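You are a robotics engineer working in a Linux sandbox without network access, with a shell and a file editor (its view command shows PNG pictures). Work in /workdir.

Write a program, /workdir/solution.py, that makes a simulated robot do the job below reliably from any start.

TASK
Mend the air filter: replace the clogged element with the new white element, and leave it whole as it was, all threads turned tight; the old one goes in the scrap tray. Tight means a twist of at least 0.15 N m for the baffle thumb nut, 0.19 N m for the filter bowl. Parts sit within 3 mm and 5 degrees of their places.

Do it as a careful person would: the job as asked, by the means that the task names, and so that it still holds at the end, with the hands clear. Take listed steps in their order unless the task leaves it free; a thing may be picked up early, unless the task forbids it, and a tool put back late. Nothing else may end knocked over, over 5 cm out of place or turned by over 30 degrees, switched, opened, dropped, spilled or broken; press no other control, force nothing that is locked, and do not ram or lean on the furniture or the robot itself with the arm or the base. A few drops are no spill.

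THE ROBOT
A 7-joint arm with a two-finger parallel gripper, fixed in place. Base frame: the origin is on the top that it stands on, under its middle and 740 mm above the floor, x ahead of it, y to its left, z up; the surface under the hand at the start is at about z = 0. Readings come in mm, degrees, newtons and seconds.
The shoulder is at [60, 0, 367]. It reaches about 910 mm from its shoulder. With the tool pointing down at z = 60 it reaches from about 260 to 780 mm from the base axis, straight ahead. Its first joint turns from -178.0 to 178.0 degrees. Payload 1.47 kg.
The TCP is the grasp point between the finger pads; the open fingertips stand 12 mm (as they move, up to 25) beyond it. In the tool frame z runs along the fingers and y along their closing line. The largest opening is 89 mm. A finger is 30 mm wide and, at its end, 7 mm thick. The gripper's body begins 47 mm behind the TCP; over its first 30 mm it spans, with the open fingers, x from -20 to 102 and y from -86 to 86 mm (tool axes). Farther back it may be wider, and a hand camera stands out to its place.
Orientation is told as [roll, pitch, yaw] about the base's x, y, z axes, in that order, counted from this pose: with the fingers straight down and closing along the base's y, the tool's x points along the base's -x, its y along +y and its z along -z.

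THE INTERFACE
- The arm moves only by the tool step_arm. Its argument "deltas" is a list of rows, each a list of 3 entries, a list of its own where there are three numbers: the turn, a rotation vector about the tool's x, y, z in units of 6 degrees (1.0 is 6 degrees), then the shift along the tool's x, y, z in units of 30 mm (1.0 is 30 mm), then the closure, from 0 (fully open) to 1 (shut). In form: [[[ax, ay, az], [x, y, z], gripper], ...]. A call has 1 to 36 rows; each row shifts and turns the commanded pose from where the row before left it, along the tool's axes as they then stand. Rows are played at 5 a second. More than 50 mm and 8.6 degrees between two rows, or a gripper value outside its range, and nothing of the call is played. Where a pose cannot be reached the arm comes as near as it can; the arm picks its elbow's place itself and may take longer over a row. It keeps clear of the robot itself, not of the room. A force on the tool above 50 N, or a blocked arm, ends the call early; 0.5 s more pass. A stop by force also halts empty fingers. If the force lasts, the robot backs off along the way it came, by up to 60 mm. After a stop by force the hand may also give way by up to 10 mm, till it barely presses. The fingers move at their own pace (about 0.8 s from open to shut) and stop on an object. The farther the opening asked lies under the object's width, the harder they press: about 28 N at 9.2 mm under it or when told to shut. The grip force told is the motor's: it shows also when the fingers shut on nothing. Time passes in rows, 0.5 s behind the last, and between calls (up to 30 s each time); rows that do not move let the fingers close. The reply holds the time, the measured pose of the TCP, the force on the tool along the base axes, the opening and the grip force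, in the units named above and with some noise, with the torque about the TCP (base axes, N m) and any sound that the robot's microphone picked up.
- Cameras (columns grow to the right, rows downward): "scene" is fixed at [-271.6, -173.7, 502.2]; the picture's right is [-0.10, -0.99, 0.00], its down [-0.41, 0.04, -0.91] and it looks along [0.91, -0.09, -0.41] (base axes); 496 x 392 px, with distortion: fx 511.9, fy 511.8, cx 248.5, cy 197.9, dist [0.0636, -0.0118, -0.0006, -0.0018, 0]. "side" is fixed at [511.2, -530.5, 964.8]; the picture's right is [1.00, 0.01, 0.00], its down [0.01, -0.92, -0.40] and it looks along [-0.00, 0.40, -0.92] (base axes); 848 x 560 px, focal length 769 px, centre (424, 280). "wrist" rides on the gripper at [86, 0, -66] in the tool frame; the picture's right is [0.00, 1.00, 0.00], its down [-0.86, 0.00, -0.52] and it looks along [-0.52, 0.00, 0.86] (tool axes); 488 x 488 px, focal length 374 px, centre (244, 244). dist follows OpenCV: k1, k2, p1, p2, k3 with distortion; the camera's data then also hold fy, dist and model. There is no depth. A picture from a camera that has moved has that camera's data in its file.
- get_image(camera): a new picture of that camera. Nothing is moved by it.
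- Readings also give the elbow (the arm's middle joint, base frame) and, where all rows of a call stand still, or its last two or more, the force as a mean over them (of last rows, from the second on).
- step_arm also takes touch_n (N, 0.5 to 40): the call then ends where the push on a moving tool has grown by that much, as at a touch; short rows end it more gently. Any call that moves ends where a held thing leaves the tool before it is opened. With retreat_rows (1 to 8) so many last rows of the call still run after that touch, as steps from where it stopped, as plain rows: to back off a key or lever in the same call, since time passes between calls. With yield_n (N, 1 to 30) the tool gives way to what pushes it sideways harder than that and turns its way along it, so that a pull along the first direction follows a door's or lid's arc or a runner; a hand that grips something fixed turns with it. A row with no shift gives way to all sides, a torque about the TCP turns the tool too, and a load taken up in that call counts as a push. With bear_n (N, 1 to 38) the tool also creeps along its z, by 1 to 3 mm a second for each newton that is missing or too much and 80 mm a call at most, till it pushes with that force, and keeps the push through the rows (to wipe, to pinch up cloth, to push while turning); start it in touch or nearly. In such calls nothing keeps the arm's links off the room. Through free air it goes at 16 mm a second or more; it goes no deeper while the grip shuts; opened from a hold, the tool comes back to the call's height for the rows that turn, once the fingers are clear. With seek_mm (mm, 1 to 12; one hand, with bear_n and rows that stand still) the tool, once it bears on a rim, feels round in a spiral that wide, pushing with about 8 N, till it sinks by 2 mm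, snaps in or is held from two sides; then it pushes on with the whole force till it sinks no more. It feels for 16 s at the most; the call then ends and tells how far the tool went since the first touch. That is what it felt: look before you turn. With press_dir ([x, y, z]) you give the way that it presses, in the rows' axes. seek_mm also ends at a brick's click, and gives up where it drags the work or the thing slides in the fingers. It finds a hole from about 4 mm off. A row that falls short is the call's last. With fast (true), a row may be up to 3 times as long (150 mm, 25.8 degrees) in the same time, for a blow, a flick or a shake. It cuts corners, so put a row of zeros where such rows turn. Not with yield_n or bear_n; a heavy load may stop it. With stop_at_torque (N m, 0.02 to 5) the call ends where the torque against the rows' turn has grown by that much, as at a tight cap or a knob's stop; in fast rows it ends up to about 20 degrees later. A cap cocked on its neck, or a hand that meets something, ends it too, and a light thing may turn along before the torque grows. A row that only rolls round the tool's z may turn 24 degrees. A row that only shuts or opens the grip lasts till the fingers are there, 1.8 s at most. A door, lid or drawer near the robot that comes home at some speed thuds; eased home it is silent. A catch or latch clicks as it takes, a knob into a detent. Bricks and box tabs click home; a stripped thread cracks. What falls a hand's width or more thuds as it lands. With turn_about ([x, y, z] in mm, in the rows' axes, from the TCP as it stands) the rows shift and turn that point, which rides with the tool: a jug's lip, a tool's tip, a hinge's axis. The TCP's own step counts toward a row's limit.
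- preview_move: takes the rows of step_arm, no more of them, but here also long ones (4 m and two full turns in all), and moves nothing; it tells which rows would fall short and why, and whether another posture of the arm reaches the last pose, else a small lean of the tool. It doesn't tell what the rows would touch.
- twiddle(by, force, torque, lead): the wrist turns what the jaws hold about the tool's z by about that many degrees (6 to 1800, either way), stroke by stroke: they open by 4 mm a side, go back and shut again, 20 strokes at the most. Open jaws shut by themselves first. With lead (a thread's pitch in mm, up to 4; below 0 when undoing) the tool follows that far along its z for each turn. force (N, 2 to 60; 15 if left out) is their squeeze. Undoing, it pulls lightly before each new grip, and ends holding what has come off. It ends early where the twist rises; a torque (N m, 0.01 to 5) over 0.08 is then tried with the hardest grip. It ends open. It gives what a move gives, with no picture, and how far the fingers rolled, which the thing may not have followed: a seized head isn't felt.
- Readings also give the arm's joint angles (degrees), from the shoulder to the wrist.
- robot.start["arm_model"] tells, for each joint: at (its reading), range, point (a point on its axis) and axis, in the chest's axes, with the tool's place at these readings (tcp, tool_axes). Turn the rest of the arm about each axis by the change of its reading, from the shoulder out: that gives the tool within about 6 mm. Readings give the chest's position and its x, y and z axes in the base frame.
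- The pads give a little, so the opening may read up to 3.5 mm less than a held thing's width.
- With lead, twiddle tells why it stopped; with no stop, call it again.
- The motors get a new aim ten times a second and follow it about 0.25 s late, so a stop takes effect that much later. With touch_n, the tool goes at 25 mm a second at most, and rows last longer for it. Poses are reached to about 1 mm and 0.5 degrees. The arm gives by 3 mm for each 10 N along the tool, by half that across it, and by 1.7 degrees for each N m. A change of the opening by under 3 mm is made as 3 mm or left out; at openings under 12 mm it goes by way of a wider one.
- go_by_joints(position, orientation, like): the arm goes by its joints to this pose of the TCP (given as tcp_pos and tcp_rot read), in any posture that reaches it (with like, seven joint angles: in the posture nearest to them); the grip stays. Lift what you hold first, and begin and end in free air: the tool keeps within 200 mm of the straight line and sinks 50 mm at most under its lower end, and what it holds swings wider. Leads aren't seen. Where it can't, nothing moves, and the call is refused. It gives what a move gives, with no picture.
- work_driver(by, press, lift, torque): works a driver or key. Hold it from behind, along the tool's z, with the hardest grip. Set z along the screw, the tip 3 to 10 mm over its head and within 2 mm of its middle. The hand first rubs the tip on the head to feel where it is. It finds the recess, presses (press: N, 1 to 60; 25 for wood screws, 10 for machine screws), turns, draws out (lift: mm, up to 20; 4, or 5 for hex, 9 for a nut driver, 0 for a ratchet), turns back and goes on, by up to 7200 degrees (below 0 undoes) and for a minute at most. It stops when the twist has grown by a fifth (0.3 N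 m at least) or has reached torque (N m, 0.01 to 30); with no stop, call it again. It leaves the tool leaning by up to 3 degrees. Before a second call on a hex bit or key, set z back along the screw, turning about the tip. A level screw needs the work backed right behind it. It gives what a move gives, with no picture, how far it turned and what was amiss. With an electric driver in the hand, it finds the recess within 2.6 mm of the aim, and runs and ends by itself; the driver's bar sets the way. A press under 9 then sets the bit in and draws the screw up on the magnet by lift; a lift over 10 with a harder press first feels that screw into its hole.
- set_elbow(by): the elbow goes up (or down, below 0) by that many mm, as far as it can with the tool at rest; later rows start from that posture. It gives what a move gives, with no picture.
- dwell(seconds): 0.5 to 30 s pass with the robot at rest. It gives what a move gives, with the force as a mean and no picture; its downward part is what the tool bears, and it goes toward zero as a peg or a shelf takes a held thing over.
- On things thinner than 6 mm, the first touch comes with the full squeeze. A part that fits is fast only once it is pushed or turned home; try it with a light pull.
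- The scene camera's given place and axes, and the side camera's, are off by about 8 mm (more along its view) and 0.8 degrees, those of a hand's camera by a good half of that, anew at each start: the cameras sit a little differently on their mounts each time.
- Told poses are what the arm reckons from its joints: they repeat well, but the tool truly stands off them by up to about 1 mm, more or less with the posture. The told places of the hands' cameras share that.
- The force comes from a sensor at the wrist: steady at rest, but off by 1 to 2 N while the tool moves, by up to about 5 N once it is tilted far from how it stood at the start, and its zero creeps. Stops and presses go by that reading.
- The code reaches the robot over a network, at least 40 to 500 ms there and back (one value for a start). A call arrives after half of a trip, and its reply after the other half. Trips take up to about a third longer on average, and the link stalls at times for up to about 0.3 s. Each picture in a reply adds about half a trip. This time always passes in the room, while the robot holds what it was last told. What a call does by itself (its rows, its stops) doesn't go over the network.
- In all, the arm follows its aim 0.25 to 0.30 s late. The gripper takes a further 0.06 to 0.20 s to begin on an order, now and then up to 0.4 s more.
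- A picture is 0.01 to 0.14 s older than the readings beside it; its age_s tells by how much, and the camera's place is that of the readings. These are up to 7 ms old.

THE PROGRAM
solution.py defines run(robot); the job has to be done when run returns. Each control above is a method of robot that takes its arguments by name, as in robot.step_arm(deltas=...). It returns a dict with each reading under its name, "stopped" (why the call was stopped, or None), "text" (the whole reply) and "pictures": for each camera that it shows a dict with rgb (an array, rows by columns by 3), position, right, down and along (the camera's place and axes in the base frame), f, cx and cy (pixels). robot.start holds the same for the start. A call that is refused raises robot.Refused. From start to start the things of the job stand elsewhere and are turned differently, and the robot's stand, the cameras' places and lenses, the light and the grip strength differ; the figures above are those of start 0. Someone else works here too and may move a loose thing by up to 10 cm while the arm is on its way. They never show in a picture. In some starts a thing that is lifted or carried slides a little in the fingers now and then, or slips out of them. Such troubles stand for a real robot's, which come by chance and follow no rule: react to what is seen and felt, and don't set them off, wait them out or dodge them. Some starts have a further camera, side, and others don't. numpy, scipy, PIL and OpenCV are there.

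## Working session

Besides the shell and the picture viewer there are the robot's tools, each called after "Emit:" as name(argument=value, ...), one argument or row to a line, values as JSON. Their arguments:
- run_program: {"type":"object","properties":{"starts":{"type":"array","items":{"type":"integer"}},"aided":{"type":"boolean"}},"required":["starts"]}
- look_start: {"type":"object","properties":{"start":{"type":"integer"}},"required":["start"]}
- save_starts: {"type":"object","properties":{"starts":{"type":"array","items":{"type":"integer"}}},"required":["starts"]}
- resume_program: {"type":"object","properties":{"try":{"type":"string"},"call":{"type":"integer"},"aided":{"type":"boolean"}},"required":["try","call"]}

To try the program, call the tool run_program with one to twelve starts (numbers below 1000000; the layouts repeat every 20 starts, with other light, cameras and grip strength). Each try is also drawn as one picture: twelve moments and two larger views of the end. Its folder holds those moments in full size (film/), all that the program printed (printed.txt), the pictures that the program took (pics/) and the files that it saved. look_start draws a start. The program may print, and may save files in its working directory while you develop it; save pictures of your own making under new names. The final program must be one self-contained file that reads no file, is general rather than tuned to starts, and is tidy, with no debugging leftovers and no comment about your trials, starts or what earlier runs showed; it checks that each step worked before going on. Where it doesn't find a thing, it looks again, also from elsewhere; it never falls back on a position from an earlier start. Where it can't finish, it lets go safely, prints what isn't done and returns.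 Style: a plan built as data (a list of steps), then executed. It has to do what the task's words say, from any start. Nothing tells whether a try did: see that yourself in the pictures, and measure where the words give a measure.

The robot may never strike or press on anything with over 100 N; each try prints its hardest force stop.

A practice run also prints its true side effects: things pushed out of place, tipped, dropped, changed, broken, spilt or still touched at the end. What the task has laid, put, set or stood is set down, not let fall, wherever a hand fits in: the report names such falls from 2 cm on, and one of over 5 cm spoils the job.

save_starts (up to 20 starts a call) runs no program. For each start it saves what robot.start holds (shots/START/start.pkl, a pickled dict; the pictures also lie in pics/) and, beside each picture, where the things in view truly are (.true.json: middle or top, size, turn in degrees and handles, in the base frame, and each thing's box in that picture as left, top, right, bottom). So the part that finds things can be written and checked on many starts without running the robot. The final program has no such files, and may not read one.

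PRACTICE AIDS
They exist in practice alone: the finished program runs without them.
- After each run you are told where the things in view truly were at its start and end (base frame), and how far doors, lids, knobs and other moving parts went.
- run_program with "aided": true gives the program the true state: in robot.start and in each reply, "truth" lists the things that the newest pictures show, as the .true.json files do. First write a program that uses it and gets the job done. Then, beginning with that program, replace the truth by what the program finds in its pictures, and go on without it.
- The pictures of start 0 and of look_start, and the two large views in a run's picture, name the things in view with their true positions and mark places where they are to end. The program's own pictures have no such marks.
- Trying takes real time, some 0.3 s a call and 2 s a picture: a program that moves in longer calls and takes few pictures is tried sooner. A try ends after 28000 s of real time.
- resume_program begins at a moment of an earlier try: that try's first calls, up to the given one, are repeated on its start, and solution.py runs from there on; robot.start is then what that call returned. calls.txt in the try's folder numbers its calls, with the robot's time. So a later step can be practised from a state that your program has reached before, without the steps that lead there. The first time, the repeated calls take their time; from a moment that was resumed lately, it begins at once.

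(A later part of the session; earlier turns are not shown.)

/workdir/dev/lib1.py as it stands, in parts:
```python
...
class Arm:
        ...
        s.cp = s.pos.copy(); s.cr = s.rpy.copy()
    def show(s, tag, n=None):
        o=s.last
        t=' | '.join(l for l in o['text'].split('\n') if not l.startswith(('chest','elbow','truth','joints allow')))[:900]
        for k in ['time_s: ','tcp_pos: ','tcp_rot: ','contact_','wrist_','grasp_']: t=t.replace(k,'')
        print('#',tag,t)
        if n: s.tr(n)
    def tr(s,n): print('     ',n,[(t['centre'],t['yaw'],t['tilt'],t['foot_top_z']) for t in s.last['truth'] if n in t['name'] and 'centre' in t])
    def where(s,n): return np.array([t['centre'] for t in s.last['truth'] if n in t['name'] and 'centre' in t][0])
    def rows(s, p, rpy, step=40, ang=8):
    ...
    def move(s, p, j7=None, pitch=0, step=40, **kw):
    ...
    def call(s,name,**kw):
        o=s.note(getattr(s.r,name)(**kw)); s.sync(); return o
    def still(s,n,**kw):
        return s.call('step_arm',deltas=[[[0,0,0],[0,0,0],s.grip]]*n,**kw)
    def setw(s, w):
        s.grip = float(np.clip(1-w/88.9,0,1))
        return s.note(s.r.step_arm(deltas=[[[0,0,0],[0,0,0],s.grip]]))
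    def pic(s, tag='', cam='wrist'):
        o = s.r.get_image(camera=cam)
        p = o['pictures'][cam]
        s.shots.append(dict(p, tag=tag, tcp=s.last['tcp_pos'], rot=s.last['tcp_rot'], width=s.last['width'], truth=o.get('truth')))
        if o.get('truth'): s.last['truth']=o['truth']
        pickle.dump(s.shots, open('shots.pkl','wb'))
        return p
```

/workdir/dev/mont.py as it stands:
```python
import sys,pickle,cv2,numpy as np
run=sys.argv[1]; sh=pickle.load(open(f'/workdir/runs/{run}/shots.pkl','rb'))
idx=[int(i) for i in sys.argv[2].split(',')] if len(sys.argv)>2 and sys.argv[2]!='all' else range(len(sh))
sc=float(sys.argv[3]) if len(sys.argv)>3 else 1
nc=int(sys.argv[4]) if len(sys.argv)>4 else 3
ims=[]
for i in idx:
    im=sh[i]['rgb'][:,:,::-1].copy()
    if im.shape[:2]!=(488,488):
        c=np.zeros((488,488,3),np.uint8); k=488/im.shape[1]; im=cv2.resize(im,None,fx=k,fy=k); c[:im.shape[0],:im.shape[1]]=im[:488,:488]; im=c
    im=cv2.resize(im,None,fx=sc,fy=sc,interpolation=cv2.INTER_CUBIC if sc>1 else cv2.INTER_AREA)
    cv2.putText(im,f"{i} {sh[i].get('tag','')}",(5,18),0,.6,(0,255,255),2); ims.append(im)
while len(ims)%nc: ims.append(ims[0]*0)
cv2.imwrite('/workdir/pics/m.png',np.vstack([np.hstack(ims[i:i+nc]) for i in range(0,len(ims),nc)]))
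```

Emit:
run_program(
  starts=[0],
  aided=true,
)

```text
start 0: the program ran to its end; ended at 181 s after 34 calls; force stops 0; side effects: none; picture: runs/005_start0/film.png
truly, at the start (base frame, mm): white element middle [618.0, -147.0, 18.0], turned 108.0 degrees; baffle thumb nut middle [495.0, -226.0, 99.0], turned -45.0 degrees; filter bowl middle [495.0, -226.0, 95.0], turned -45.0 degrees; clogged element middle [495.0, -226.0, 72.0], turned -45.0 degrees; scrap tray top [385.0, -60.0, 4.0], turned 135.0 degrees; scrap tray middle [385.0, -60.0, 15.0], turned -45.0 degrees; fuse cover middle [286.0, 53.0, 16.0], turned 39.0 degrees; leaflet middle [780.0, -92.0, 133.0], turned -44.0 degrees
truly, at the end (base frame, mm): white element middle [618.0, -147.0, 18.0], turned 108.0 degrees; baffle thumb nut middle [495.0, -226.0, 102.0], turned -113.0 degrees; filter bowl middle [420.0, -300.0, 49.0], turned -147.0 degrees; clogged element middle [495.0, -226.0, 72.0], turned -45.0 degrees; scrap tray top [385.0, -60.0, 4.0], turned 135.0 degrees; scrap tray middle [385.0, -60.0, 15.0], turned -45.0 degrees; leaflet middle [780.0, -92.0, 133.0], turned -44.0 degrees; fuse cover middle [286.0, 53.0, 16.0], turned 39.0 degrees; orange terminal block middle [188.0, 68.0, 17.0], turned -45.0 degrees; green terminal block middle [220.0, 100.0, 17.0], turned -45.0 degrees; grey terminal block middle [253.0, 133.0, 17.0], turned -45.0 degrees; parts holder middle [244.0, 124.0, 7.0], turned -45.0 degrees
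# gbj 4.6 | [494.8, -226.1, 400.3] | [-0.1, 0.2, 152.7] | force: [0.2, -0.3, -0.2] | torque: [0.05, 0.03, -0.01] | width: 88.8 | force: 0.1 | joint angles: [-35.8, 1.9, 8.4, 102.7, -0.2, 75.1, 0.0]
# at 35.3 | [494.0, -226.1, 106.2] | [0.3, -0.1, 62.6] | force: [0.2, 0.2, 0.2] | torque: [-0.04, 0.02, 0.0] | width: 88.8 | force: 0.1 | joint angles: [-32.1, 25.6, 4.4, 123.9, -3.5, 30.9, 92.3]
# tw 88.8 | [495.6, -226.5, 119.0] | [-0.3, -0.3, -7.4] | force: [0.3, -0.2, -0.2] | torque: [0.03, 0.05, -0.01] | width: 49.7 | force: 28.1 | joint angles: [-74.5, 35.1, 47.9, 121.7, -41.3, 40.5, -171.5] | fingers rolled: -830.0 | strokes: 5 | stopped: it has come off its thread and is still held
      bowl [([496.0, -227.0, 107.0], 66.0, 0, [58.0, 156.0])]
# down 102.9 | [420.2, -299.7, 61.0] | [-0.1, -0.2, 140.3] | force: [0.7, 0.0, 0.4] | torque: [0.04, 0.15, -0.01] | width: 49.7 | force: 28.0 | joint angles: [-62.7, 32.2, 20.7, 126.7, -26.0, 25.3, 18.6] | stopped in row 10: the force on the tool changed by as much as was asked; the commanded pose now lies on the row's line, as far along as the tool got
      bowl [([420.0, -300.0, 49.0], -147.0, 0, [0.0, 98.0])]
# open 104.2 | [420.2, -299.7, 61.0] | [-0.1, -0.2, 140.3] | force: [0.8, 0.0, 0.0] | mean force: [0.61, -0.06, -0.09] | torque: [-0.01, 0.14, -0.01] | width: 80.0 | force: 0.1 | joint angles: [-62.7, 32.2, 20.7, 126.7, -26.0, 25.3, 18.6]
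      bowl [([420.0, -300.0, 49.0], -147.0, 0, [0.0, 98.0])]
# tw 180.3 | [494.5, -226.5, 124.8] | [0.0, 0.1, -7.3] | force: [0.4, 0.1, 0.2] | mean force: [0.22, 0.05, 0.09] | torque: [-0.03, 0.06, 0.0] | width: 37.2 | force: 0.1 | joint angles: [-71.3, 32.0, 44.4, 122.1, -35.5, 39.6, -175.5] | fingers rolled: -1010.0 | strokes: 6
      nut [([495.0, -226.0, 102.0], -113.0, 0, [93.0, 112.0])]
```

```bash
cd /workdir; r=$(ls runs | tail -1); head -c 600 runs/$r/printed.txt; python3 dev/mont.py $r all 0.8 4
```

```text
# gbj 4.6 | [494.8, -226.1, 400.3] | [-0.1, 0.2, 152.7] | force: [0.2, -0.3, -0.2] | torque: [0.05, 0.03, -0.01] | width: 88.8 | force: 0.1 | joint angles: [-35.8, 1.9, 8.4, 102.7, -0.2, 75.1, 0.0]
# at 35.3 | [494.0, -226.1, 106.2] | [0.3, -0.1, 62.6] | force: [0.2, 0.2, 0.2] | torque: [-0.04, 0.02, 0.0] | width: 88.8 | force: 0.1 | joint angles: [-32.1, 25.6, 4.4, 123.9, -3.5, 30.9, 92.3]
# tw 88.8 | [495.6, -226.5, 119.0] | [-0.3, -0.3, -7.4] | force: [0.3, -0.2, -0.2] | torque: [0.03, 0.05, -0.01] | width: 49.7 | force: 28.1 | joint angles: [-74.5, 35.1, 47.9, 121.7, -41.3, 40.5, -171.5] |
```

View /workdir/pics/m.png

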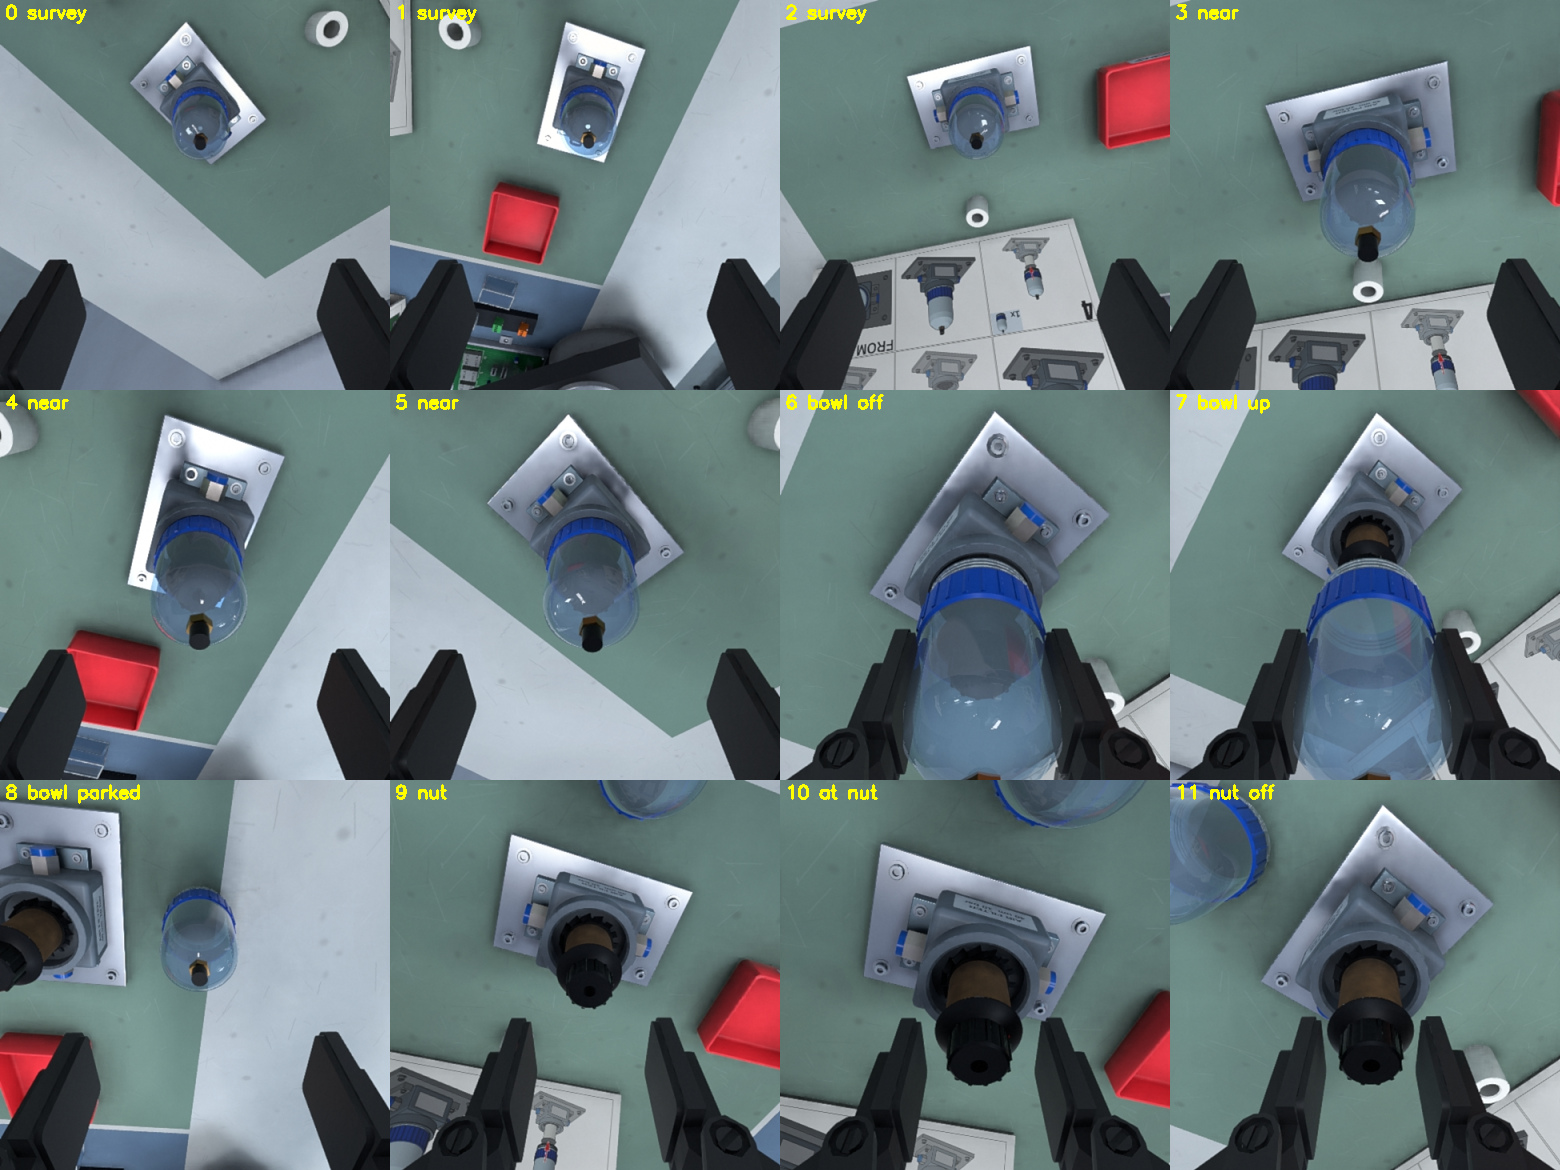

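```bash
cd /workdir; cat dev/lib1.py > solution.py; cat >> solution.py <<'EOF'
def run(robot):
    a = Arm(robot)
    F = np.array([495.,-226]); W=np.array([618.,-147]); T=np.array([385.,-60])
    PB=np.array([420,-300]); PN=np.array([560,-340])
    for i in range(4):
        a.call('twiddle',by=-1800, force=20, torque=0.6, lead=-1.0); a.show('tw','nut')
        if 'come off' in a.last['text']: break
    print(a.last['stopped'], a.last.keys())
    a.pic('nut off')
    a.grip=1
    a.move([*a.cp[:2],150],step=5); a.pic('nut up')
    a.move([*PN,150],0,step=20); a.move([*PN,45],step=20)
    a.move([*PN,25],step=2,touch_n=3); a.show('down','nut')
    a.setw(50); a.show('open','nut'); a.move([*PN,100]); a.pic('nut parked'); a.move([*PN,150])
    a.move([*F,150],45); a.pic('old'); a.move([*F,92],step=15); a.pic('at old')
    a.setw(0); a.show('grip','clog'); a.pic('grip old')
    a.move([*F,100],step=2); a.show('pull','clog')
    a.move([*F,160],step=5); a.show('up','clog'); a.pic('old up')
    a.move([*T,160],0,step=20); a.move([*T,55],step=20)
    a.move([*T,35],step=2,touch_n=3); a.show('down','clog')
    a.setw(45);  a.move([*T,150]); a.pic('old in tray')
    a.move([*F,150],0); a.setw(89); a.pic('stud')
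    a.move([*F,110],0); a.pic('stud')
    a.move([*F,150],0)
    d=np.array([-1,1])/2**.5
    a.move([*(F-d*50), 140], 17, -30)
    a.move([*(F-d*50), 90], 17, -45); a.show('x'); a.pic('side')
    a.move([*(F-d*50), 160], 17, -30)
    a.move([*W,160],0); a.move([*W,100],0); a.setw(50); a.pic('white')
EOF
```

```text
(no output)
```

Emit:
resume_program(
  try="005_start0",
  call=34,
  aided=true,
)

```text
start 0: the program ran to its end; ended at 343 s after 41 calls; force stops 0; side effects: none; picture: runs/006_start0/film.png
truly, at the start (base frame, mm): white element middle [618.0, -147.0, 18.0], turned 108.0 degrees; baffle thumb nut middle [495.0, -226.0, 99.0], turned -45.0 degrees; filter bowl middle [495.0, -226.0, 95.0], turned -45.0 degrees; clogged element middle [495.0, -226.0, 72.0], turned -45.0 degrees; scrap tray top [385.0, -60.0, 4.0], turned 135.0 degrees; scrap tray middle [385.0, -60.0, 15.0], turned -45.0 degrees; fuse cover middle [286.0, 53.0, 16.0], turned 39.0 degrees; leaflet middle [780.0, -92.0, 133.0], turned -44.0 degrees
truly, at the end (base frame, mm): white element middle [618.0, -147.0, 18.0], turned 108.0 degrees; baffle thumb nut middle [560.0, -340.0, 10.0], turned -140.0 degrees; filter bowl middle [420.0, -300.0, 49.0], turned -147.0 degrees; clogged element middle [385.0, -59.0, 22.0], turned 17.0 degrees; scrap tray top [385.0, -60.0, 4.0], turned 135.0 degrees; leaflet middle [780.0, -92.0, 133.0], turned -44.0 degrees; scrap tray middle [385.0, -60.0, 15.0], turned -45.0 degrees; fuse cover middle [286.0, 53.0, 16.0], turned 39.0 degrees
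thread and is still held dict_keys(['stopped', 'text', 'time_s', 'tcp_pos', 'tcp_rot', 'contact_force', 'wrist_torque', 'width', 'grasp_force', 'joint angles', 'elbow', 'chest position', 'chest axes', 'fingers rolled', 'strokes', 'truth', 'pictures'])
# down 297.3 | [559.8, -340.5, 33.8] | [0.0, 0.0, 145.8] | force: [0.5, -0.4, 0.8] | torque: [0.02, 0.05, 0.0] | width: 24.1 | force: 28.1 | joint angles: [-38.2, 51.5, 4.5, 91.8, -5.9, 36.9, 3.7] | stopped in row 7: the force on the tool changed by as much as was asked; the commanded pose now lies on the row's line, as far along as the tool got
      nut [([560.0, -340.0, 10.0], -140.0, 0, [0.0, 19.0])]
# open 298.7 | [559.8, -340.5, 33.7] | [0.0, 0.0, 145.8] | force: [0.1, -0.2, 0.4] | mean force: [0.17, -0.26, 0.36] | torque: [0.02, 0.02, 0.0] | width: 50.4 | force: 0.0 | joint angles: [-38.2, 51.5, 4.5, 91.8, -5.9, 36.9, 3.7]
      nut [([560.0, -340.0, 10.0], -140.0, 0, [0.0, 19.0])]
# grip 307.3 | [494.7, -225.2, 92.1] | [0.2, 0.0, 107.7] | force: [0.0, -0.1, 0.3] | mean force: [-0.02, -0.03, 0.19] | torque: [0.0, -0.01, -0.01] | width: 30.0 | force: 28.3 | joint angles: [-26.2, 27.6, -1.1, 123.8, 0.8, 28.8, 44.4]
      clog [([495.0, -226.0, 72.0], -45.0, 0, [54.0, 90.0])]
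# pull 309.3 | [494.6, -225.5, 99.7] | [0.2, 0.0, 107.7] | force: [0.2, -0.1, -0.2] | torque: [0.01, 0.02, -0.01] | width: 30.0 | force: 28.0 | joint angles: [-26.2, 26.4, -1.2, 123.9, 0.8, 29.8, 44.4]
      clog [([495.0, -226.0, 80.0], -45.0, 0, [62.0, 98.0])]
# up 312.5 | [494.5, -225.3, 160.0] | [0.2, 0.0, 107.7] | force: [0.3, 0.1, -0.1] | torque: [-0.03, 0.04, -0.01] | width: 30.0 | force: 27.9 | joint angles: [-25.7, 18.3, -1.7, 123.6, 0.6, 38.3, 44.5]
      clog [([495.0, -226.0, 140.0], -45.0, 0, [122.0, 158.0])]
# down 320.2 | [384.4, -58.5, 41.9] | [0.1, 0.1, 169.4] | force: [0.4, 0.0, 0.5] | torque: [-0.03, 0.02, -0.01] | width: 30.0 | force: 28.0 | joint angles: [-14.3, 20.1, 1.9, 155.4, -9.6, 4.4, 7.6] | stopped in row 9: the force on the tool changed by as much as was asked; the commanded pose now lies on the row's line, as far along as the tool got
      clog [([385.0, -59.0, 22.0], 17.0, 0, [4.0, 40.0])]
# x 334.5 | [530.3, -261.6, 93.0] | [0.2, -43.6, 134.0] | force: [-0.4, -1.2, 0.5] | torque: [0.1, -0.09, -0.17] | width: 88.8 | force: 0.1 | joint angles: [-33.7, 81.6, 0.8, 26.9, 8.5, 114.2, 13.1] | out of reach, approached as far as the arm can: row 2 (row 2: the arm is stretched; short by 5.0 mm and 1.0 degrees)
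```

```bash
cd /workdir; r=$(ls runs | tail -1); head -c 1200 runs/$r/printed.txt; python3 dev/mont.py $r all 1 4
```

```text
# tw 253.9 | [495.2, -226.4, 128.1] | [-0.2, -0.4, -17.7] | force: [0.0, 0.1, 0.2] | mean force: [0.01, 0.11, 0.15] | torque: [-0.03, 0.01, -0.01] | width: 37.6 | force: 0.0 | joint angles: [-57.8, 26.0, 30.4, 123.5, -22.7, 35.4, -173.6] | fingers rolled: -890.0 | strokes: 6
      nut [([495.0, -226.0, 105.0], 57.0, 0, [95.0, 114.0])]
# tw 284.9 | [495.2, -225.7, 135.3] | [-0.3, -0.3, -7.6] | force: [0.2, 0.0, -0.2] | torque: [-0.02, 0.04, 0.0] | width: 24.1 | force: 27.8 | joint angles: [-71.6, 30.1, 45.0, 122.6, -33.9, 39.9, -176.0] | fingers rolled: -370.0 | strokes: 3 | stopped: it has come off its thread and is still held
      nut [([495.0, -226.0, 111.0], 67.0, 1, [101.0, 121.0])]
it has come off its thread and is still held dict_keys(['stopped', 'text', 'time_s', 'tcp_pos', 'tcp_rot', 'contact_force', 'wrist_torque', 'width', 'grasp_force', 'joint angles', 'elbow', 'chest position', 'chest axes', 'fingers rolled', 'strokes', 'truth', 'pictures'])
# down 297.3 | [559.8, -340.5, 33.8] | [0.0, 0.0, 145.8] | force: [0.5, -0.4, 0.8] | torque: [0.02, 0.05, 0.0] | width: 24.1 | force: 28.1 | joint angles: [-38.2, 51.5, 4.5, 91.8, -5.9, 36.9, 3.7] | stopped in row 7: the force on t
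```

View /workdir/pics/m.png

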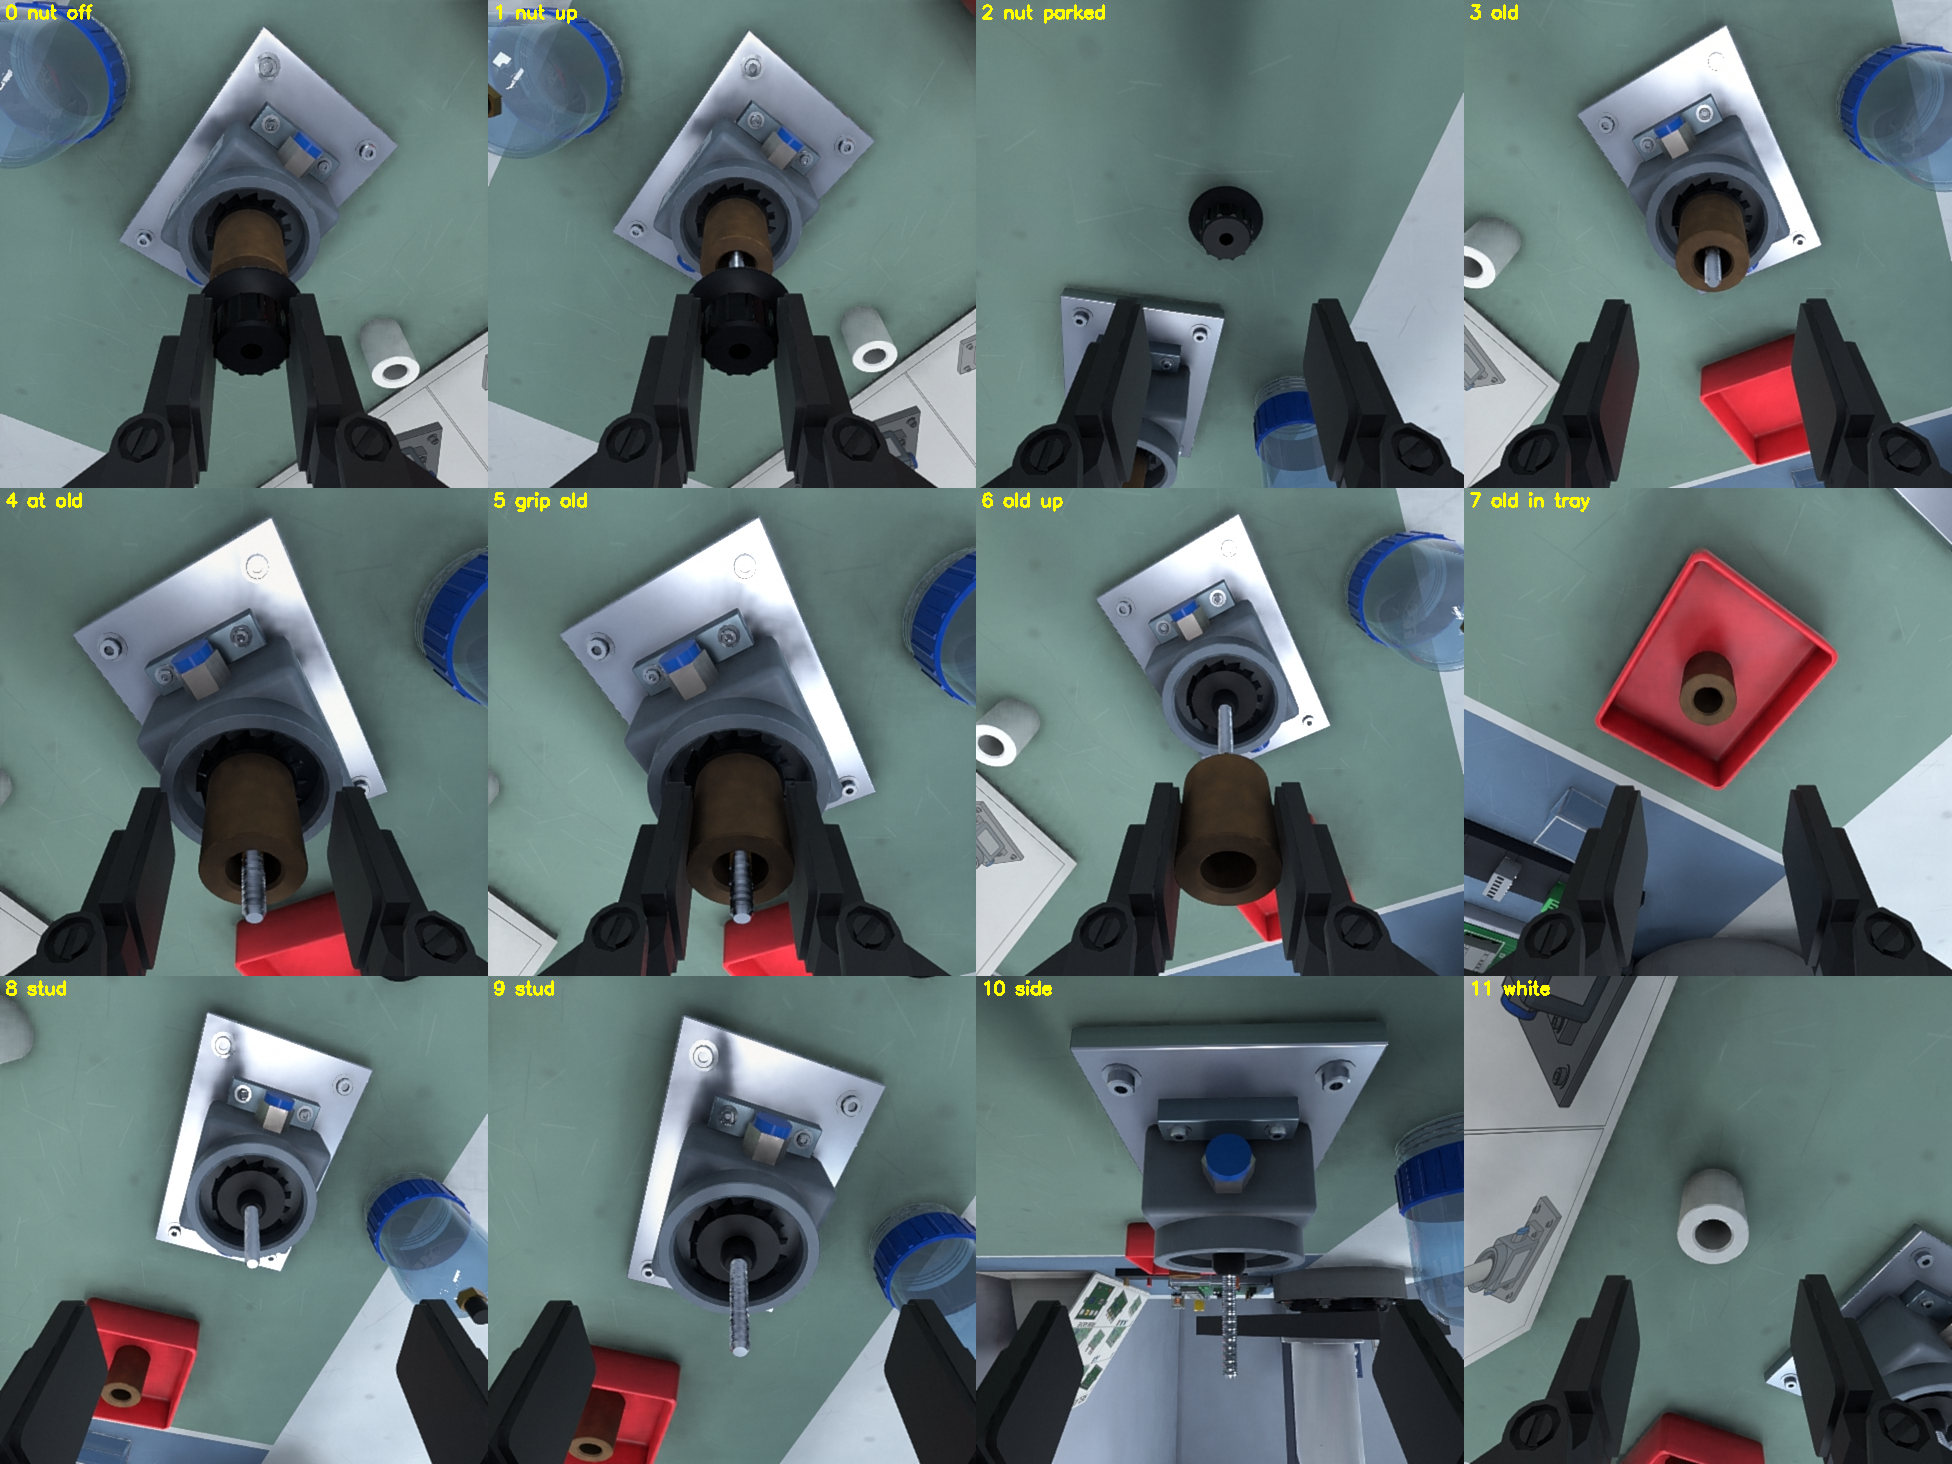

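```bash
cd /workdir; cat dev/lib1.py > solution.py; cat >> solution.py <<'EOF'
def roll(a,deg,pitch,step=24,**kw):
    n=int(np.ceil(abs(deg)/step))
    return a.call('step_arm',deltas=[[[0,0,deg/n/6],[0,0,pitch*deg/n/360/30],a.grip]]*n,**kw)
def run(robot):
    a = Arm(robot)
    F = np.array([495.,-226]); W=np.array([618.,-147]); T=np.array([385.,-60])
    PB=np.array([420,-300]); PN=np.array([560,-340])
    a.move([*W,38],step=15); a.setw(0); a.show('grip','white'); a.pic('grip white')
    a.move([*W,155],step=15); a.move([*F,155],0,step=20); a.pic('white over')
    a.move([*F,85],step=4,touch_n=4); a.show('down','white'); a.pic('white down')
    a.setw(45); a.move([*F,150]); a.pic('white on')
    a.move([*PN,150],0); a.move([*PN,32],step=20); a.setw(0); a.show('grip','nut')
    a.move([*PN,150],step=20); a.move([*F,150],-130,step=20); a.move([*F,140]); a.pic('nut over')
    a.move([*F,120],step=1.5,touch_n=3); a.show('down','nut'); a.pic('nut down')
    a.still(5,bear_n=4); a.show('bear','nut')
    try:
        roll(a,260,1.0,stop_at_torque=0.1)
    except robot.Refused as e:
        print(e); roll(a,260,0,stop_at_torque=0.1)
    a.show('roll','nut')
    for i in range(10):
        a.setw(36); roll(a,-260,0); a.setw(0); a.show('regrip')
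        roll(a,260,0,stop_at_torque=0.1,bear_n=3); a.show('roll','nut')
        if a.last['stopped']: break
    a.pic('tight')
    a.call('dwell',seconds=0.5); a.show('dwell','nut')
EOF
```

```text
(no output)
```

Emit:
resume_program(
  try="006_start0",
  call=75,
  aided=true,
)

```text
start 0: the program ran to its end; ended at 466 s after 60 calls; force stops 0; side effects: w baffle is still touched; picture: runs/007_start0/film.png
truly, at the start (base frame, mm): white element middle [618.0, -147.0, 18.0], turned 108.0 degrees; baffle thumb nut middle [495.0, -226.0, 99.0], turned -45.0 degrees; filter bowl middle [495.0, -226.0, 95.0], turned -45.0 degrees; clogged element middle [495.0, -226.0, 72.0], turned -45.0 degrees; scrap tray top [385.0, -60.0, 4.0], turned 135.0 degrees; scrap tray middle [385.0, -60.0, 15.0], turned -45.0 degrees; fuse cover middle [286.0, 53.0, 16.0], turned 39.0 degrees; leaflet middle [780.0, -92.0, 133.0], turned -44.0 degrees
truly, at the end (base frame, mm): white element middle [496.0, -226.0, 72.0], turned 96.0 degrees; baffle thumb nut middle [495.0, -226.0, 99.0], turned 89.0 degrees; filter bowl middle [420.0, -300.0, 49.0], turned -147.0 degrees; clogged element middle [385.0, -59.0, 22.0], turned 17.0 degrees; scrap tray top [385.0, -60.0, 4.0], turned 135.0 degrees; scrap tray middle [385.0, -60.0, 15.0], turned -45.0 degrees; leaflet middle [780.0, -92.0, 133.0], turned -44.0 degrees; fuse cover middle [286.0, 53.0, 16.0], turned 39.0 degrees; green terminal block middle [220.0, 100.0, 17.0], turned -45.0 degrees; grey terminal block middle [253.0, 133.0, 17.0], turned -45.0 degrees; parts holder middle [244.0, 124.0, 7.0], turned -45.0 degrees
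35.5, 112.8]
      nut [([495.0, -226.0, 102.0], -127.0, 0, [92.0, 111.0])]
# regrip 433.9 | [494.9, -225.7, 121.0] | [-0.2, -0.1, -77.5] | force: [1.6, 0.1, 0.0] | mean force: [0.52, -0.03, -0.02] | torque: [-0.04, 0.04, -0.03] | width: 24.4 | force: 28.0 | joint angles: [-43.4, 24.4, 15.8, 123.8, -12.2, 33.2, -121.1]
# roll 437.3 | [494.2, -226.5, 120.2] | [0.0, -0.1, 22.4] | force: [0.2, -0.8, 1.6] | torque: [-0.1, 0.06, -0.03] | width: 24.4 | force: 27.8 | joint angles: [5.5, 28.1, -33.0, 123.1, 26.4, 35.6, 111.4]
      nut [([495.0, -226.0, 101.0], -26.0, 0, [92.0, 111.0])]
# regrip 442.9 | [494.7, -225.6, 119.8] | [0.0, -0.2, -77.5] | force: [0.8, 0.1, 1.2] | mean force: [0.35, 0.07, 0.5] | torque: [-0.08, 0.05, 0.01] | width: 24.8 | force: 27.9 | joint angles: [-42.8, 24.4, 15.3, 124.1, -11.9, 32.8, -121.3]
# roll 446.4 | [494.1, -226.9, 119.4] | [-0.1, 0.1, 22.4] | force: [-0.4, -0.5, 2.8] | torque: [0.07, 0.02, -0.03] | width: 24.8 | force: 27.7 | joint angles: [6.3, 28.5, -33.8, 123.0, 26.9, 35.7, 111.1]
      nut [([495.0, -226.0, 100.0], 77.0, 0, [91.0, 110.0])]
# regrip 452.2 | [494.7, -225.9, 119.1] | [0.0, -0.2, -77.7] | force: [0.9, -0.2, 2.0] | mean force: [0.08, 0.25, 1.22] | torque: [-0.01, -0.01, -0.03] | width: 24.8 | force: 28.0 | joint angles: [-42.6, 24.5, 15.0, 124.0, -11.8, 32.7, -121.3]
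# roll 455.6 | [494.6, -226.6, 118.5] | [0.0, 0.0, 22.3] | force: [0.2, -0.5, 3.0] | torque: [0.04, 0.08, 0.02] | width: 24.4 | force: 28.3 | joint angles: [6.4, 28.7, -33.9, 122.9, 27.3, 35.7, 110.9]
      nut [([495.0, -226.0, 100.0], -148.0, 0, [90.0, 109.0])]
# regrip 461.4 | [494.8, -225.7, 118.6] | [-0.1, -0.3, -77.5] | force: [0.6, -0.4, 2.1] | mean force: [-0.19, -0.1, 1.8] | torque: [-0.04, 0.12, 0.02] | width: 24.8 | force: 27.8 | joint angles: [-42.4, 24.5, 14.8, 124.0, -11.8, 32.7, -121.4]
# roll 464.4 | [494.8, -226.8, 118.4] | [0.0, 0.1, 98.4] | force: [1.2, -0.4, 1.5] | torque: [0.05, 0.08, -0.09] | width: 24.8 | force: 27.8 | joint angles: [-7.5, 25.4, -19.8, 123.7, 15.2, 33.1, 43.3] | stopped in row 10: the torque grew by the amount asked; the commanded pose is now the measured one
      nut [([495.0, -226.0, 99.0], 89.0, 0, [90.0, 109.0])]
# dwell 466.0 | [494.8, -226.8, 118.4] | [-0.1, 0.1, 98.7] | force: [1.6, 0.2, 0.2] | mean force: [1.01, 0.6, 0.57] | torque: [0.06, 0.09, -0.02] | width: 24.8 | force: 28.4 | joint angles: [-7.6, 25.4, -19.7, 123.7, 15.2, 33.1, 43.0]
      nut [([495.0, -226.0, 99.0], 89.0, 0, [90.0, 109.0])]
```

```bash
cd /workdir; tail -3 runs/006_start0/calls.txt; r=$(ls runs | tail -1); head -c 7000 runs/$r/printed.txt; python3 dev/mont.py $r all 0.8 4
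```

```text
73 341.1 s step_arm
74 342.5 s step_arm
75 342.8 s get_image
# grip 346.1 | [618.2, -147.3, 37.6] | [-0.2, 0.0, 165.0] | force: [0.2, 0.1, 0.2] | mean force: [0.1, 0.11, 0.15] | torque: [-0.04, 0.02, -0.01] | width: 30.0 | force: 28.0 | joint angles: [-20.2, 47.0, 5.8, 100.0, -7.4, 33.3, 4.9]
      white [([618.0, -147.0, 18.0], 108.0, 0, [0.0, 36.0])]
# down 356.1 | [495.6, -226.5, 91.7] | [-0.1, 0.1, 152.7] | force: [0.2, 0.1, 0.4] | torque: [-0.02, 0.03, -0.01] | width: 30.0 | force: 28.0 | joint angles: [-31.2, 27.8, 3.5, 123.7, -3.2, 28.6, 2.1] | stopped in row 18: the force on the tool changed by as much as was asked; the commanded pose now lies on the row's line, as far along as the tool got
      white [([496.0, -226.0, 72.0], 96.0, 0, [54.0, 90.0])]
# grip 364.9 | [559.3, -340.1, 31.9] | [0.1, -0.3, 146.0] | force: [0.5, -0.2, 0.3] | mean force: [0.41, -0.1, 0.35] | torque: [0.01, 0.07, -0.02] | width: 24.1 | force: 27.9 | joint angles: [-34.4, 51.7, 0.2, 91.6, -0.5, 37.0, 0.1]
      nut [([560.0, -340.0, 10.0], -140.0, 0, [0.0, 19.0])]
# down 374.6 | [494.5, -225.8, 134.6] | [0.0, -0.1, -77.5] | force: [0.7, -0.5, 0.4] | torque: [-0.05, 0.05, -0.01] | width: 24.1 | force: 27.7 | joint angles: [-55.0, 24.3, 27.7, 123.6, -19.2, 36.1, -116.2] | stopped in row 6: the force on the tool changed by as much as was asked; the commanded pose now lies on the row's line, as far along as the tool got
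      nut [([495.0, -225.0, 112.0], -3.0, 0, [103.0, 122.0])]
# bear 376.8 | [495.0, -226.4, 131.4] | [0.0, -0.3, -77.6] | force: [0.6, -2.8, 0.9] | mean force: [0.4, -1.14, 1.33] | torque: [-0.04, 0.03, -0.01] | width: 24.1 | force: 27.5 | joint angles: [-54.7, 24.8, 27.3, 123.5, -19.7, 35.6, -115.8]
      nut [([495.0, -226.0, 109.0], -3.0, 0, [100.0, 119.0])]
# roll 379.8 | [494.9, -226.0, 129.8] | [-0.1, -0.1, 22.7] | force: [1.5, 0.1, 0.0] | torque: [-0.05, 0.04, -0.01] | width: 24.1 | force: 28.3 | joint angles: [-7.6, 23.6, -19.8, 123.9, 13.8, 34.5, 120.0]
      nut [([494.0, -226.0, 108.0], 97.0, 1, [98.0, 117.0])]
# regrip 385.5 | [494.7, -225.4, 129.4] | [0.0, 0.0, -77.3] | force: [0.5, -0.2, 0.3] | mean force: [0.47, -0.01, 0.2] | torque: [0.0, 0.06, 0.0] | width: 24.8 | force: 27.3 | joint angles: [-54.1, 24.9, 26.7, 123.6, -19.1, 35.4, -116.6]
# roll 388.9 | [494.0, -226.8, 128.8] | [-0.1, 0.1, 21.9] | force: [-0.2, -0.7, 3.7] | torque: [0.01, 0.09, 0.02] | width: 24.8 | force: 28.1 | joint angles: [-3.8, 24.4, -23.7, 123.7, 16.6, 34.8, 118.7]
      nut [([495.0, -226.0, 105.0], -166.0, 0, [95.0, 114.0])]
# regrip 395.0 | [494.9, -225.3, 126.8] | [-0.4, -0.1, -77.4] | force: [0.5, 0.2, -0.2] | mean force: [0.51, 0.18, -0.08] | torque: [0.01, 0.01, -0.02] | width: 24.8 | force: 28.4 | joint angles: [-51.6, 24.9, 24.2, 123.4, -18.1, 35.2, -117.0]
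# roll 399.9 | [494.2, -226.8, 126.1] | [-0.1, 0.0, 22.4] | force: [0.2, -1.8, 3.2] | torque: [-0.04, 0.04, 0.02] | width: 24.8 | force: 28.0 | joint angles: [-1.8, 25.2, -25.6, 123.7, 18.7, 34.7, 116.8]
      nut [([495.0, -226.0, 104.0], -66.0, 0, [95.0, 114.0])]
# regrip 405.6 | [494.6, -225.4, 125.3] | [-0.1, -0.1, -77.5] | force: [1.8, 0.5, 0.0] | mean force: [0.89, 0.34, -0.16] | torque: [-0.07, 0.02, -0.03] | width: 24.4 | force: 27.6 | joint angles: [-48.2, 24.4, 20.7, 123.7, -15.2, 34.2, -119.1]
# roll 409.1 | [494.0, -226.7, 124.6] | [-0.1, 0.0, 22.5] | force: [0.1, -0.8, 2.4] | torque: [-0.04, 0.06, 0.01] | width: 24.4 | force: 28.4 | joint angles: [1.3, 26.1, -28.8, 123.5, 21.6, 35.1, 114.7]
      nut [([495.0, -226.0, 103.0], 34.0, 0, [94.0, 113.0])]
# regrip 414.9 | [494.9, -225.3, 123.8] | [0.0, -0.3, -77.5] | force: [-0.5, 0.0, -0.1] | mean force: [-0.35, -0.04, 0.05] | torque: [-0.03, 0.01, 0.0] | width: 24.8 | force: 27.8 | joint angles: [-45.8, 24.2, 18.2, 124.0, -13.8, 33.5, -120.0]
# roll 418.3 | [494.2, -226.8, 123.2] | [0.0, 0.0, 22.3] | force: [-0.6, -1.1, 2.6] | torque: [0.0, 0.11, 0.01] | width: 24.8 | force: 28.0 | joint angles: [3.4, 27.0, -30.9, 123.2, 23.7, 35.5, 113.4]
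      nut [([495.0, -226.0, 103.0], 134.0, 0, [93.0, 112.0])]
# regrip 424.1 | [494.6, -225.5, 122.8] | [-0.1, -0.2, -77.5] | force: [1.7, 0.2, -0.2] | mean force: [0.91, 0.26, -0.34] | torque: [-0.02, -0.02, -0.01] | width: 24.8 | force: 28.2 | joint angles: [-44.2, 24.2, 16.7, 123.9, -12.7, 33.5, -120.8]
# roll 427.6 | [494.1, -226.6, 122.1] | [-0.1, 0.0, 22.0] | force: [-0.7, 0.0, 4.9] | torque: [0.02, 0.1, 0.02] | width: 24.8 | force: 28.0 | joint angles: [4.9, 27.5, -32.3, 123.3, 25.1, 35.5, 112.8]
      nut [([495.0, -226.0, 102.0], -127.0, 0, [92.0, 111.0])]
# regrip 433.9 | [494.9, -225.7, 121.0] | [-0.2, -0.1, -77.5] | force: [1.6, 0.1, 0.0] | mean force: [0.52, -0.03, -0.02] | torque: [-0.04, 0.04, -0.03] | width: 24.4 | force: 28.0 | joint angles: [-43.4, 24.4, 15.8, 123.8, -12.2, 33.2, -121.1]
# roll 437.3 | [494.2, -226.5, 120.2] | [0.0, -0.1, 22.4] | force: [0.2, -0.8, 1.6] | torque: [-0.1, 0.06, -0.03] | width: 24.4 | force: 27.8 | joint angles: [5.5, 28.1, -33.0, 123.1, 26.4, 35.6, 111.4]
      nut [([495.0, -226.0, 101.0], -26.0, 0, [92.0, 111.0])]
# regrip 442.9 | [494.7, -225.6, 119.8] | [0.0, -0.2, -77.5] | force: [0.8, 0.1, 1.2] | mean force: [0.35, 0.07, 0.5] | torque: [-0.08, 0.05, 0.01] | width: 24.8 | force: 27.9 | joint angles: [-42.8, 24.4, 15.3, 124.1, -11.9, 32.8, -121.3]
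# roll 446.4 | [494.1, -226.9, 119.4] | [-0.1, 0.1, 22.4] | force: [-0.4, -0.5, 2.8] | torque: [0.07, 0.02, -0.03] | width: 24.8 | force: 27.7 | joint angles: [6.3, 28.5, -33.8, 123.0, 26.9, 35.7, 111.1]
      nut [([495.0, -226.0, 100.0], 77.0, 0, [91.0, 110.0])]
# regrip 452.2 | [494.7, -225.9, 119.1] | [0.0, -0.2, -77.7] | force: [0.9, -0.2, 2.0] | mean force: [0.08, 0.25, 1.22] | torque: [-0.01, -0.01, -0.03] | width: 24.8 | force: 28.0 | joint angles: [-42.6, 24.5, 15.0, 124.0, -11.8, 32.7, -121.3]
# roll 455.6 | [494.6, -226.6, 118.5] | [0.0, 0.0, 22.3] | force: [0.2, -0.5, 3.0] | torque: [0.04, 0.08, 0.02] | width: 24.4 | force: 28.3 | joint angles: [6.4, 28.7, -33.9, 122.9, 27.3, 35.7, 110.9]
      nut [([495.0, -226.0, 100.0], -148.0, 0, [90.0, 109.0])]
# regrip 461.4 | [494.8, -225.7, 118.6] | [-0.1, -0.3, -77.5] | force: [0.6, -0.4, 2.1] | mean force: [-0.19, -0.1, 1.8] | torque: [-0.04, 0.12, 0.02] | width: 24.8 | force: 27.8 | joint angles: [-42.4, 24.5, 14.8, 124.0, -11.8, 32.7, -121.4]
# roll 464.4 | [494.8, -226.8, 118.4] | [0.0, 0.1, 98.4] | force: [1.2, -0.4, 1.5] | torque: [0.05, 0.08, -0.09] | width: 24.8 | force: 27.8 | joint angles: [-7.5, 25.4, -19.8, 123.7, 15.2, 33.1, 43.3] | stopped in row 10: the torque grew by the amount asked; the commanded pose is now the measured one
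      nut [([495.0, -226.0, 99.0], 89.0, 0, [90.0, 109.0])]
# dwell 466.0 | [494.8, -226.8, 118.4] | [-0.1, 0.1, 98.7] | force: [1.6, 0.2, 0.2] | mean force: [1.01, 0.6, 0.57] | torque: [0.06, 0.09, -0.02] | width: 24.8 | force: 28.4 | joint angles: [-7.6, 25.4, -19.7, 123.7, 15.2, 33.1, 43.0]
      nut [([495.0, -226.0, 99.0], 89.0, 0, [90.0, 109.0])]
```

```bash
cd /workdir; tail -14 runs/007_start0/calls.txt | tr '\n' ';'; python3 - <<'EOF'
s=open('dev/lib1.py').read()
i=s.index("    def show"); j=s.index("    def where")
s=s[:i]+'''    def show(s, tag, n=None):
        o=s.last
        ex=[l[:110] for l in o['text'].split('\\n') if not l.startswith(('chest','elbow','truth','joint','time_s','tcp_','contact_','wrist_','grasp_','width','mean f'))]
        print('#',tag,o['time_s'],o['tcp_pos'],round(s.rpy[2],1),'F',o.get('mean force',o['contact_force']),'Tz',o['wrist_torque'][2],'w',o['width'],o['grasp_force'],*ex, s.tr(n) if n else '')
    def tr(s,n): return [(t['centre'][:2],t['foot_top_z'][0],t['yaw'],t['tilt']) for t in s.last['truth'] if n in t['name'] and 'centre' in t]
'''+s[j:]
s+='''
def roll(a,deg,pitch,step=24,**kw):
    n=int(np.ceil(abs(deg)/step))
    return a.call('step_arm',deltas=[[[0,0,deg/n/6],[0,0,pitch*deg/n/360/30],a.grip]]*n,**kw)
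'''
open('dev/lib1.py','w').write(s)
EOF
cat dev/lib1.py > solution.py; cat >> solution.py <<'EOF'
def run(robot):
    a = Arm(robot); a.show('start','nut')
    roll(a,120,0); a.show('r','nut')
    out=[]
    for i in range(14):
        roll(a,10,0,step=5); out.append((round(a.rpy[2]),a.last['wrist_torque'][2],a.tr('nut')[0][2],a.last['width']))
    print(out); a.show('r','nut')
    a.setw(36); roll(a,-260,0); a.setw(0); out=[]
    for i in range(26):
        roll(a,10,0,step=5); out.append((round(a.rpy[2]),a.last['wrist_torque'][2],a.tr('nut')[0][2],a.last['width']))
        if 'sound' in a.last['text']: a.show('snd')
    print(out); a.show('r','nut')
    a.setw(36); roll(a,-200,0)
    for t in (0.2,0.3,0.45,0.7):
        a.call('twiddle',by=120,force=20,torque=t,lead=1); a.show('tw %s'%t,'nut')
EOF
```

```text
122 438.5 s step_arm;123 441.6 s step_arm;124 442.9 s step_arm;125 446.4 s step_arm;126 447.8 s step_arm;127 450.8 s step_arm;128 452.2 s step_arm;129 455.6 s step_arm;130 457.0 s step_arm;131 460.0 s step_arm;132 461.4 s step_arm;133 464.4 s step_arm;134 464.6 s get_image;135 466.0 s dwell;
```

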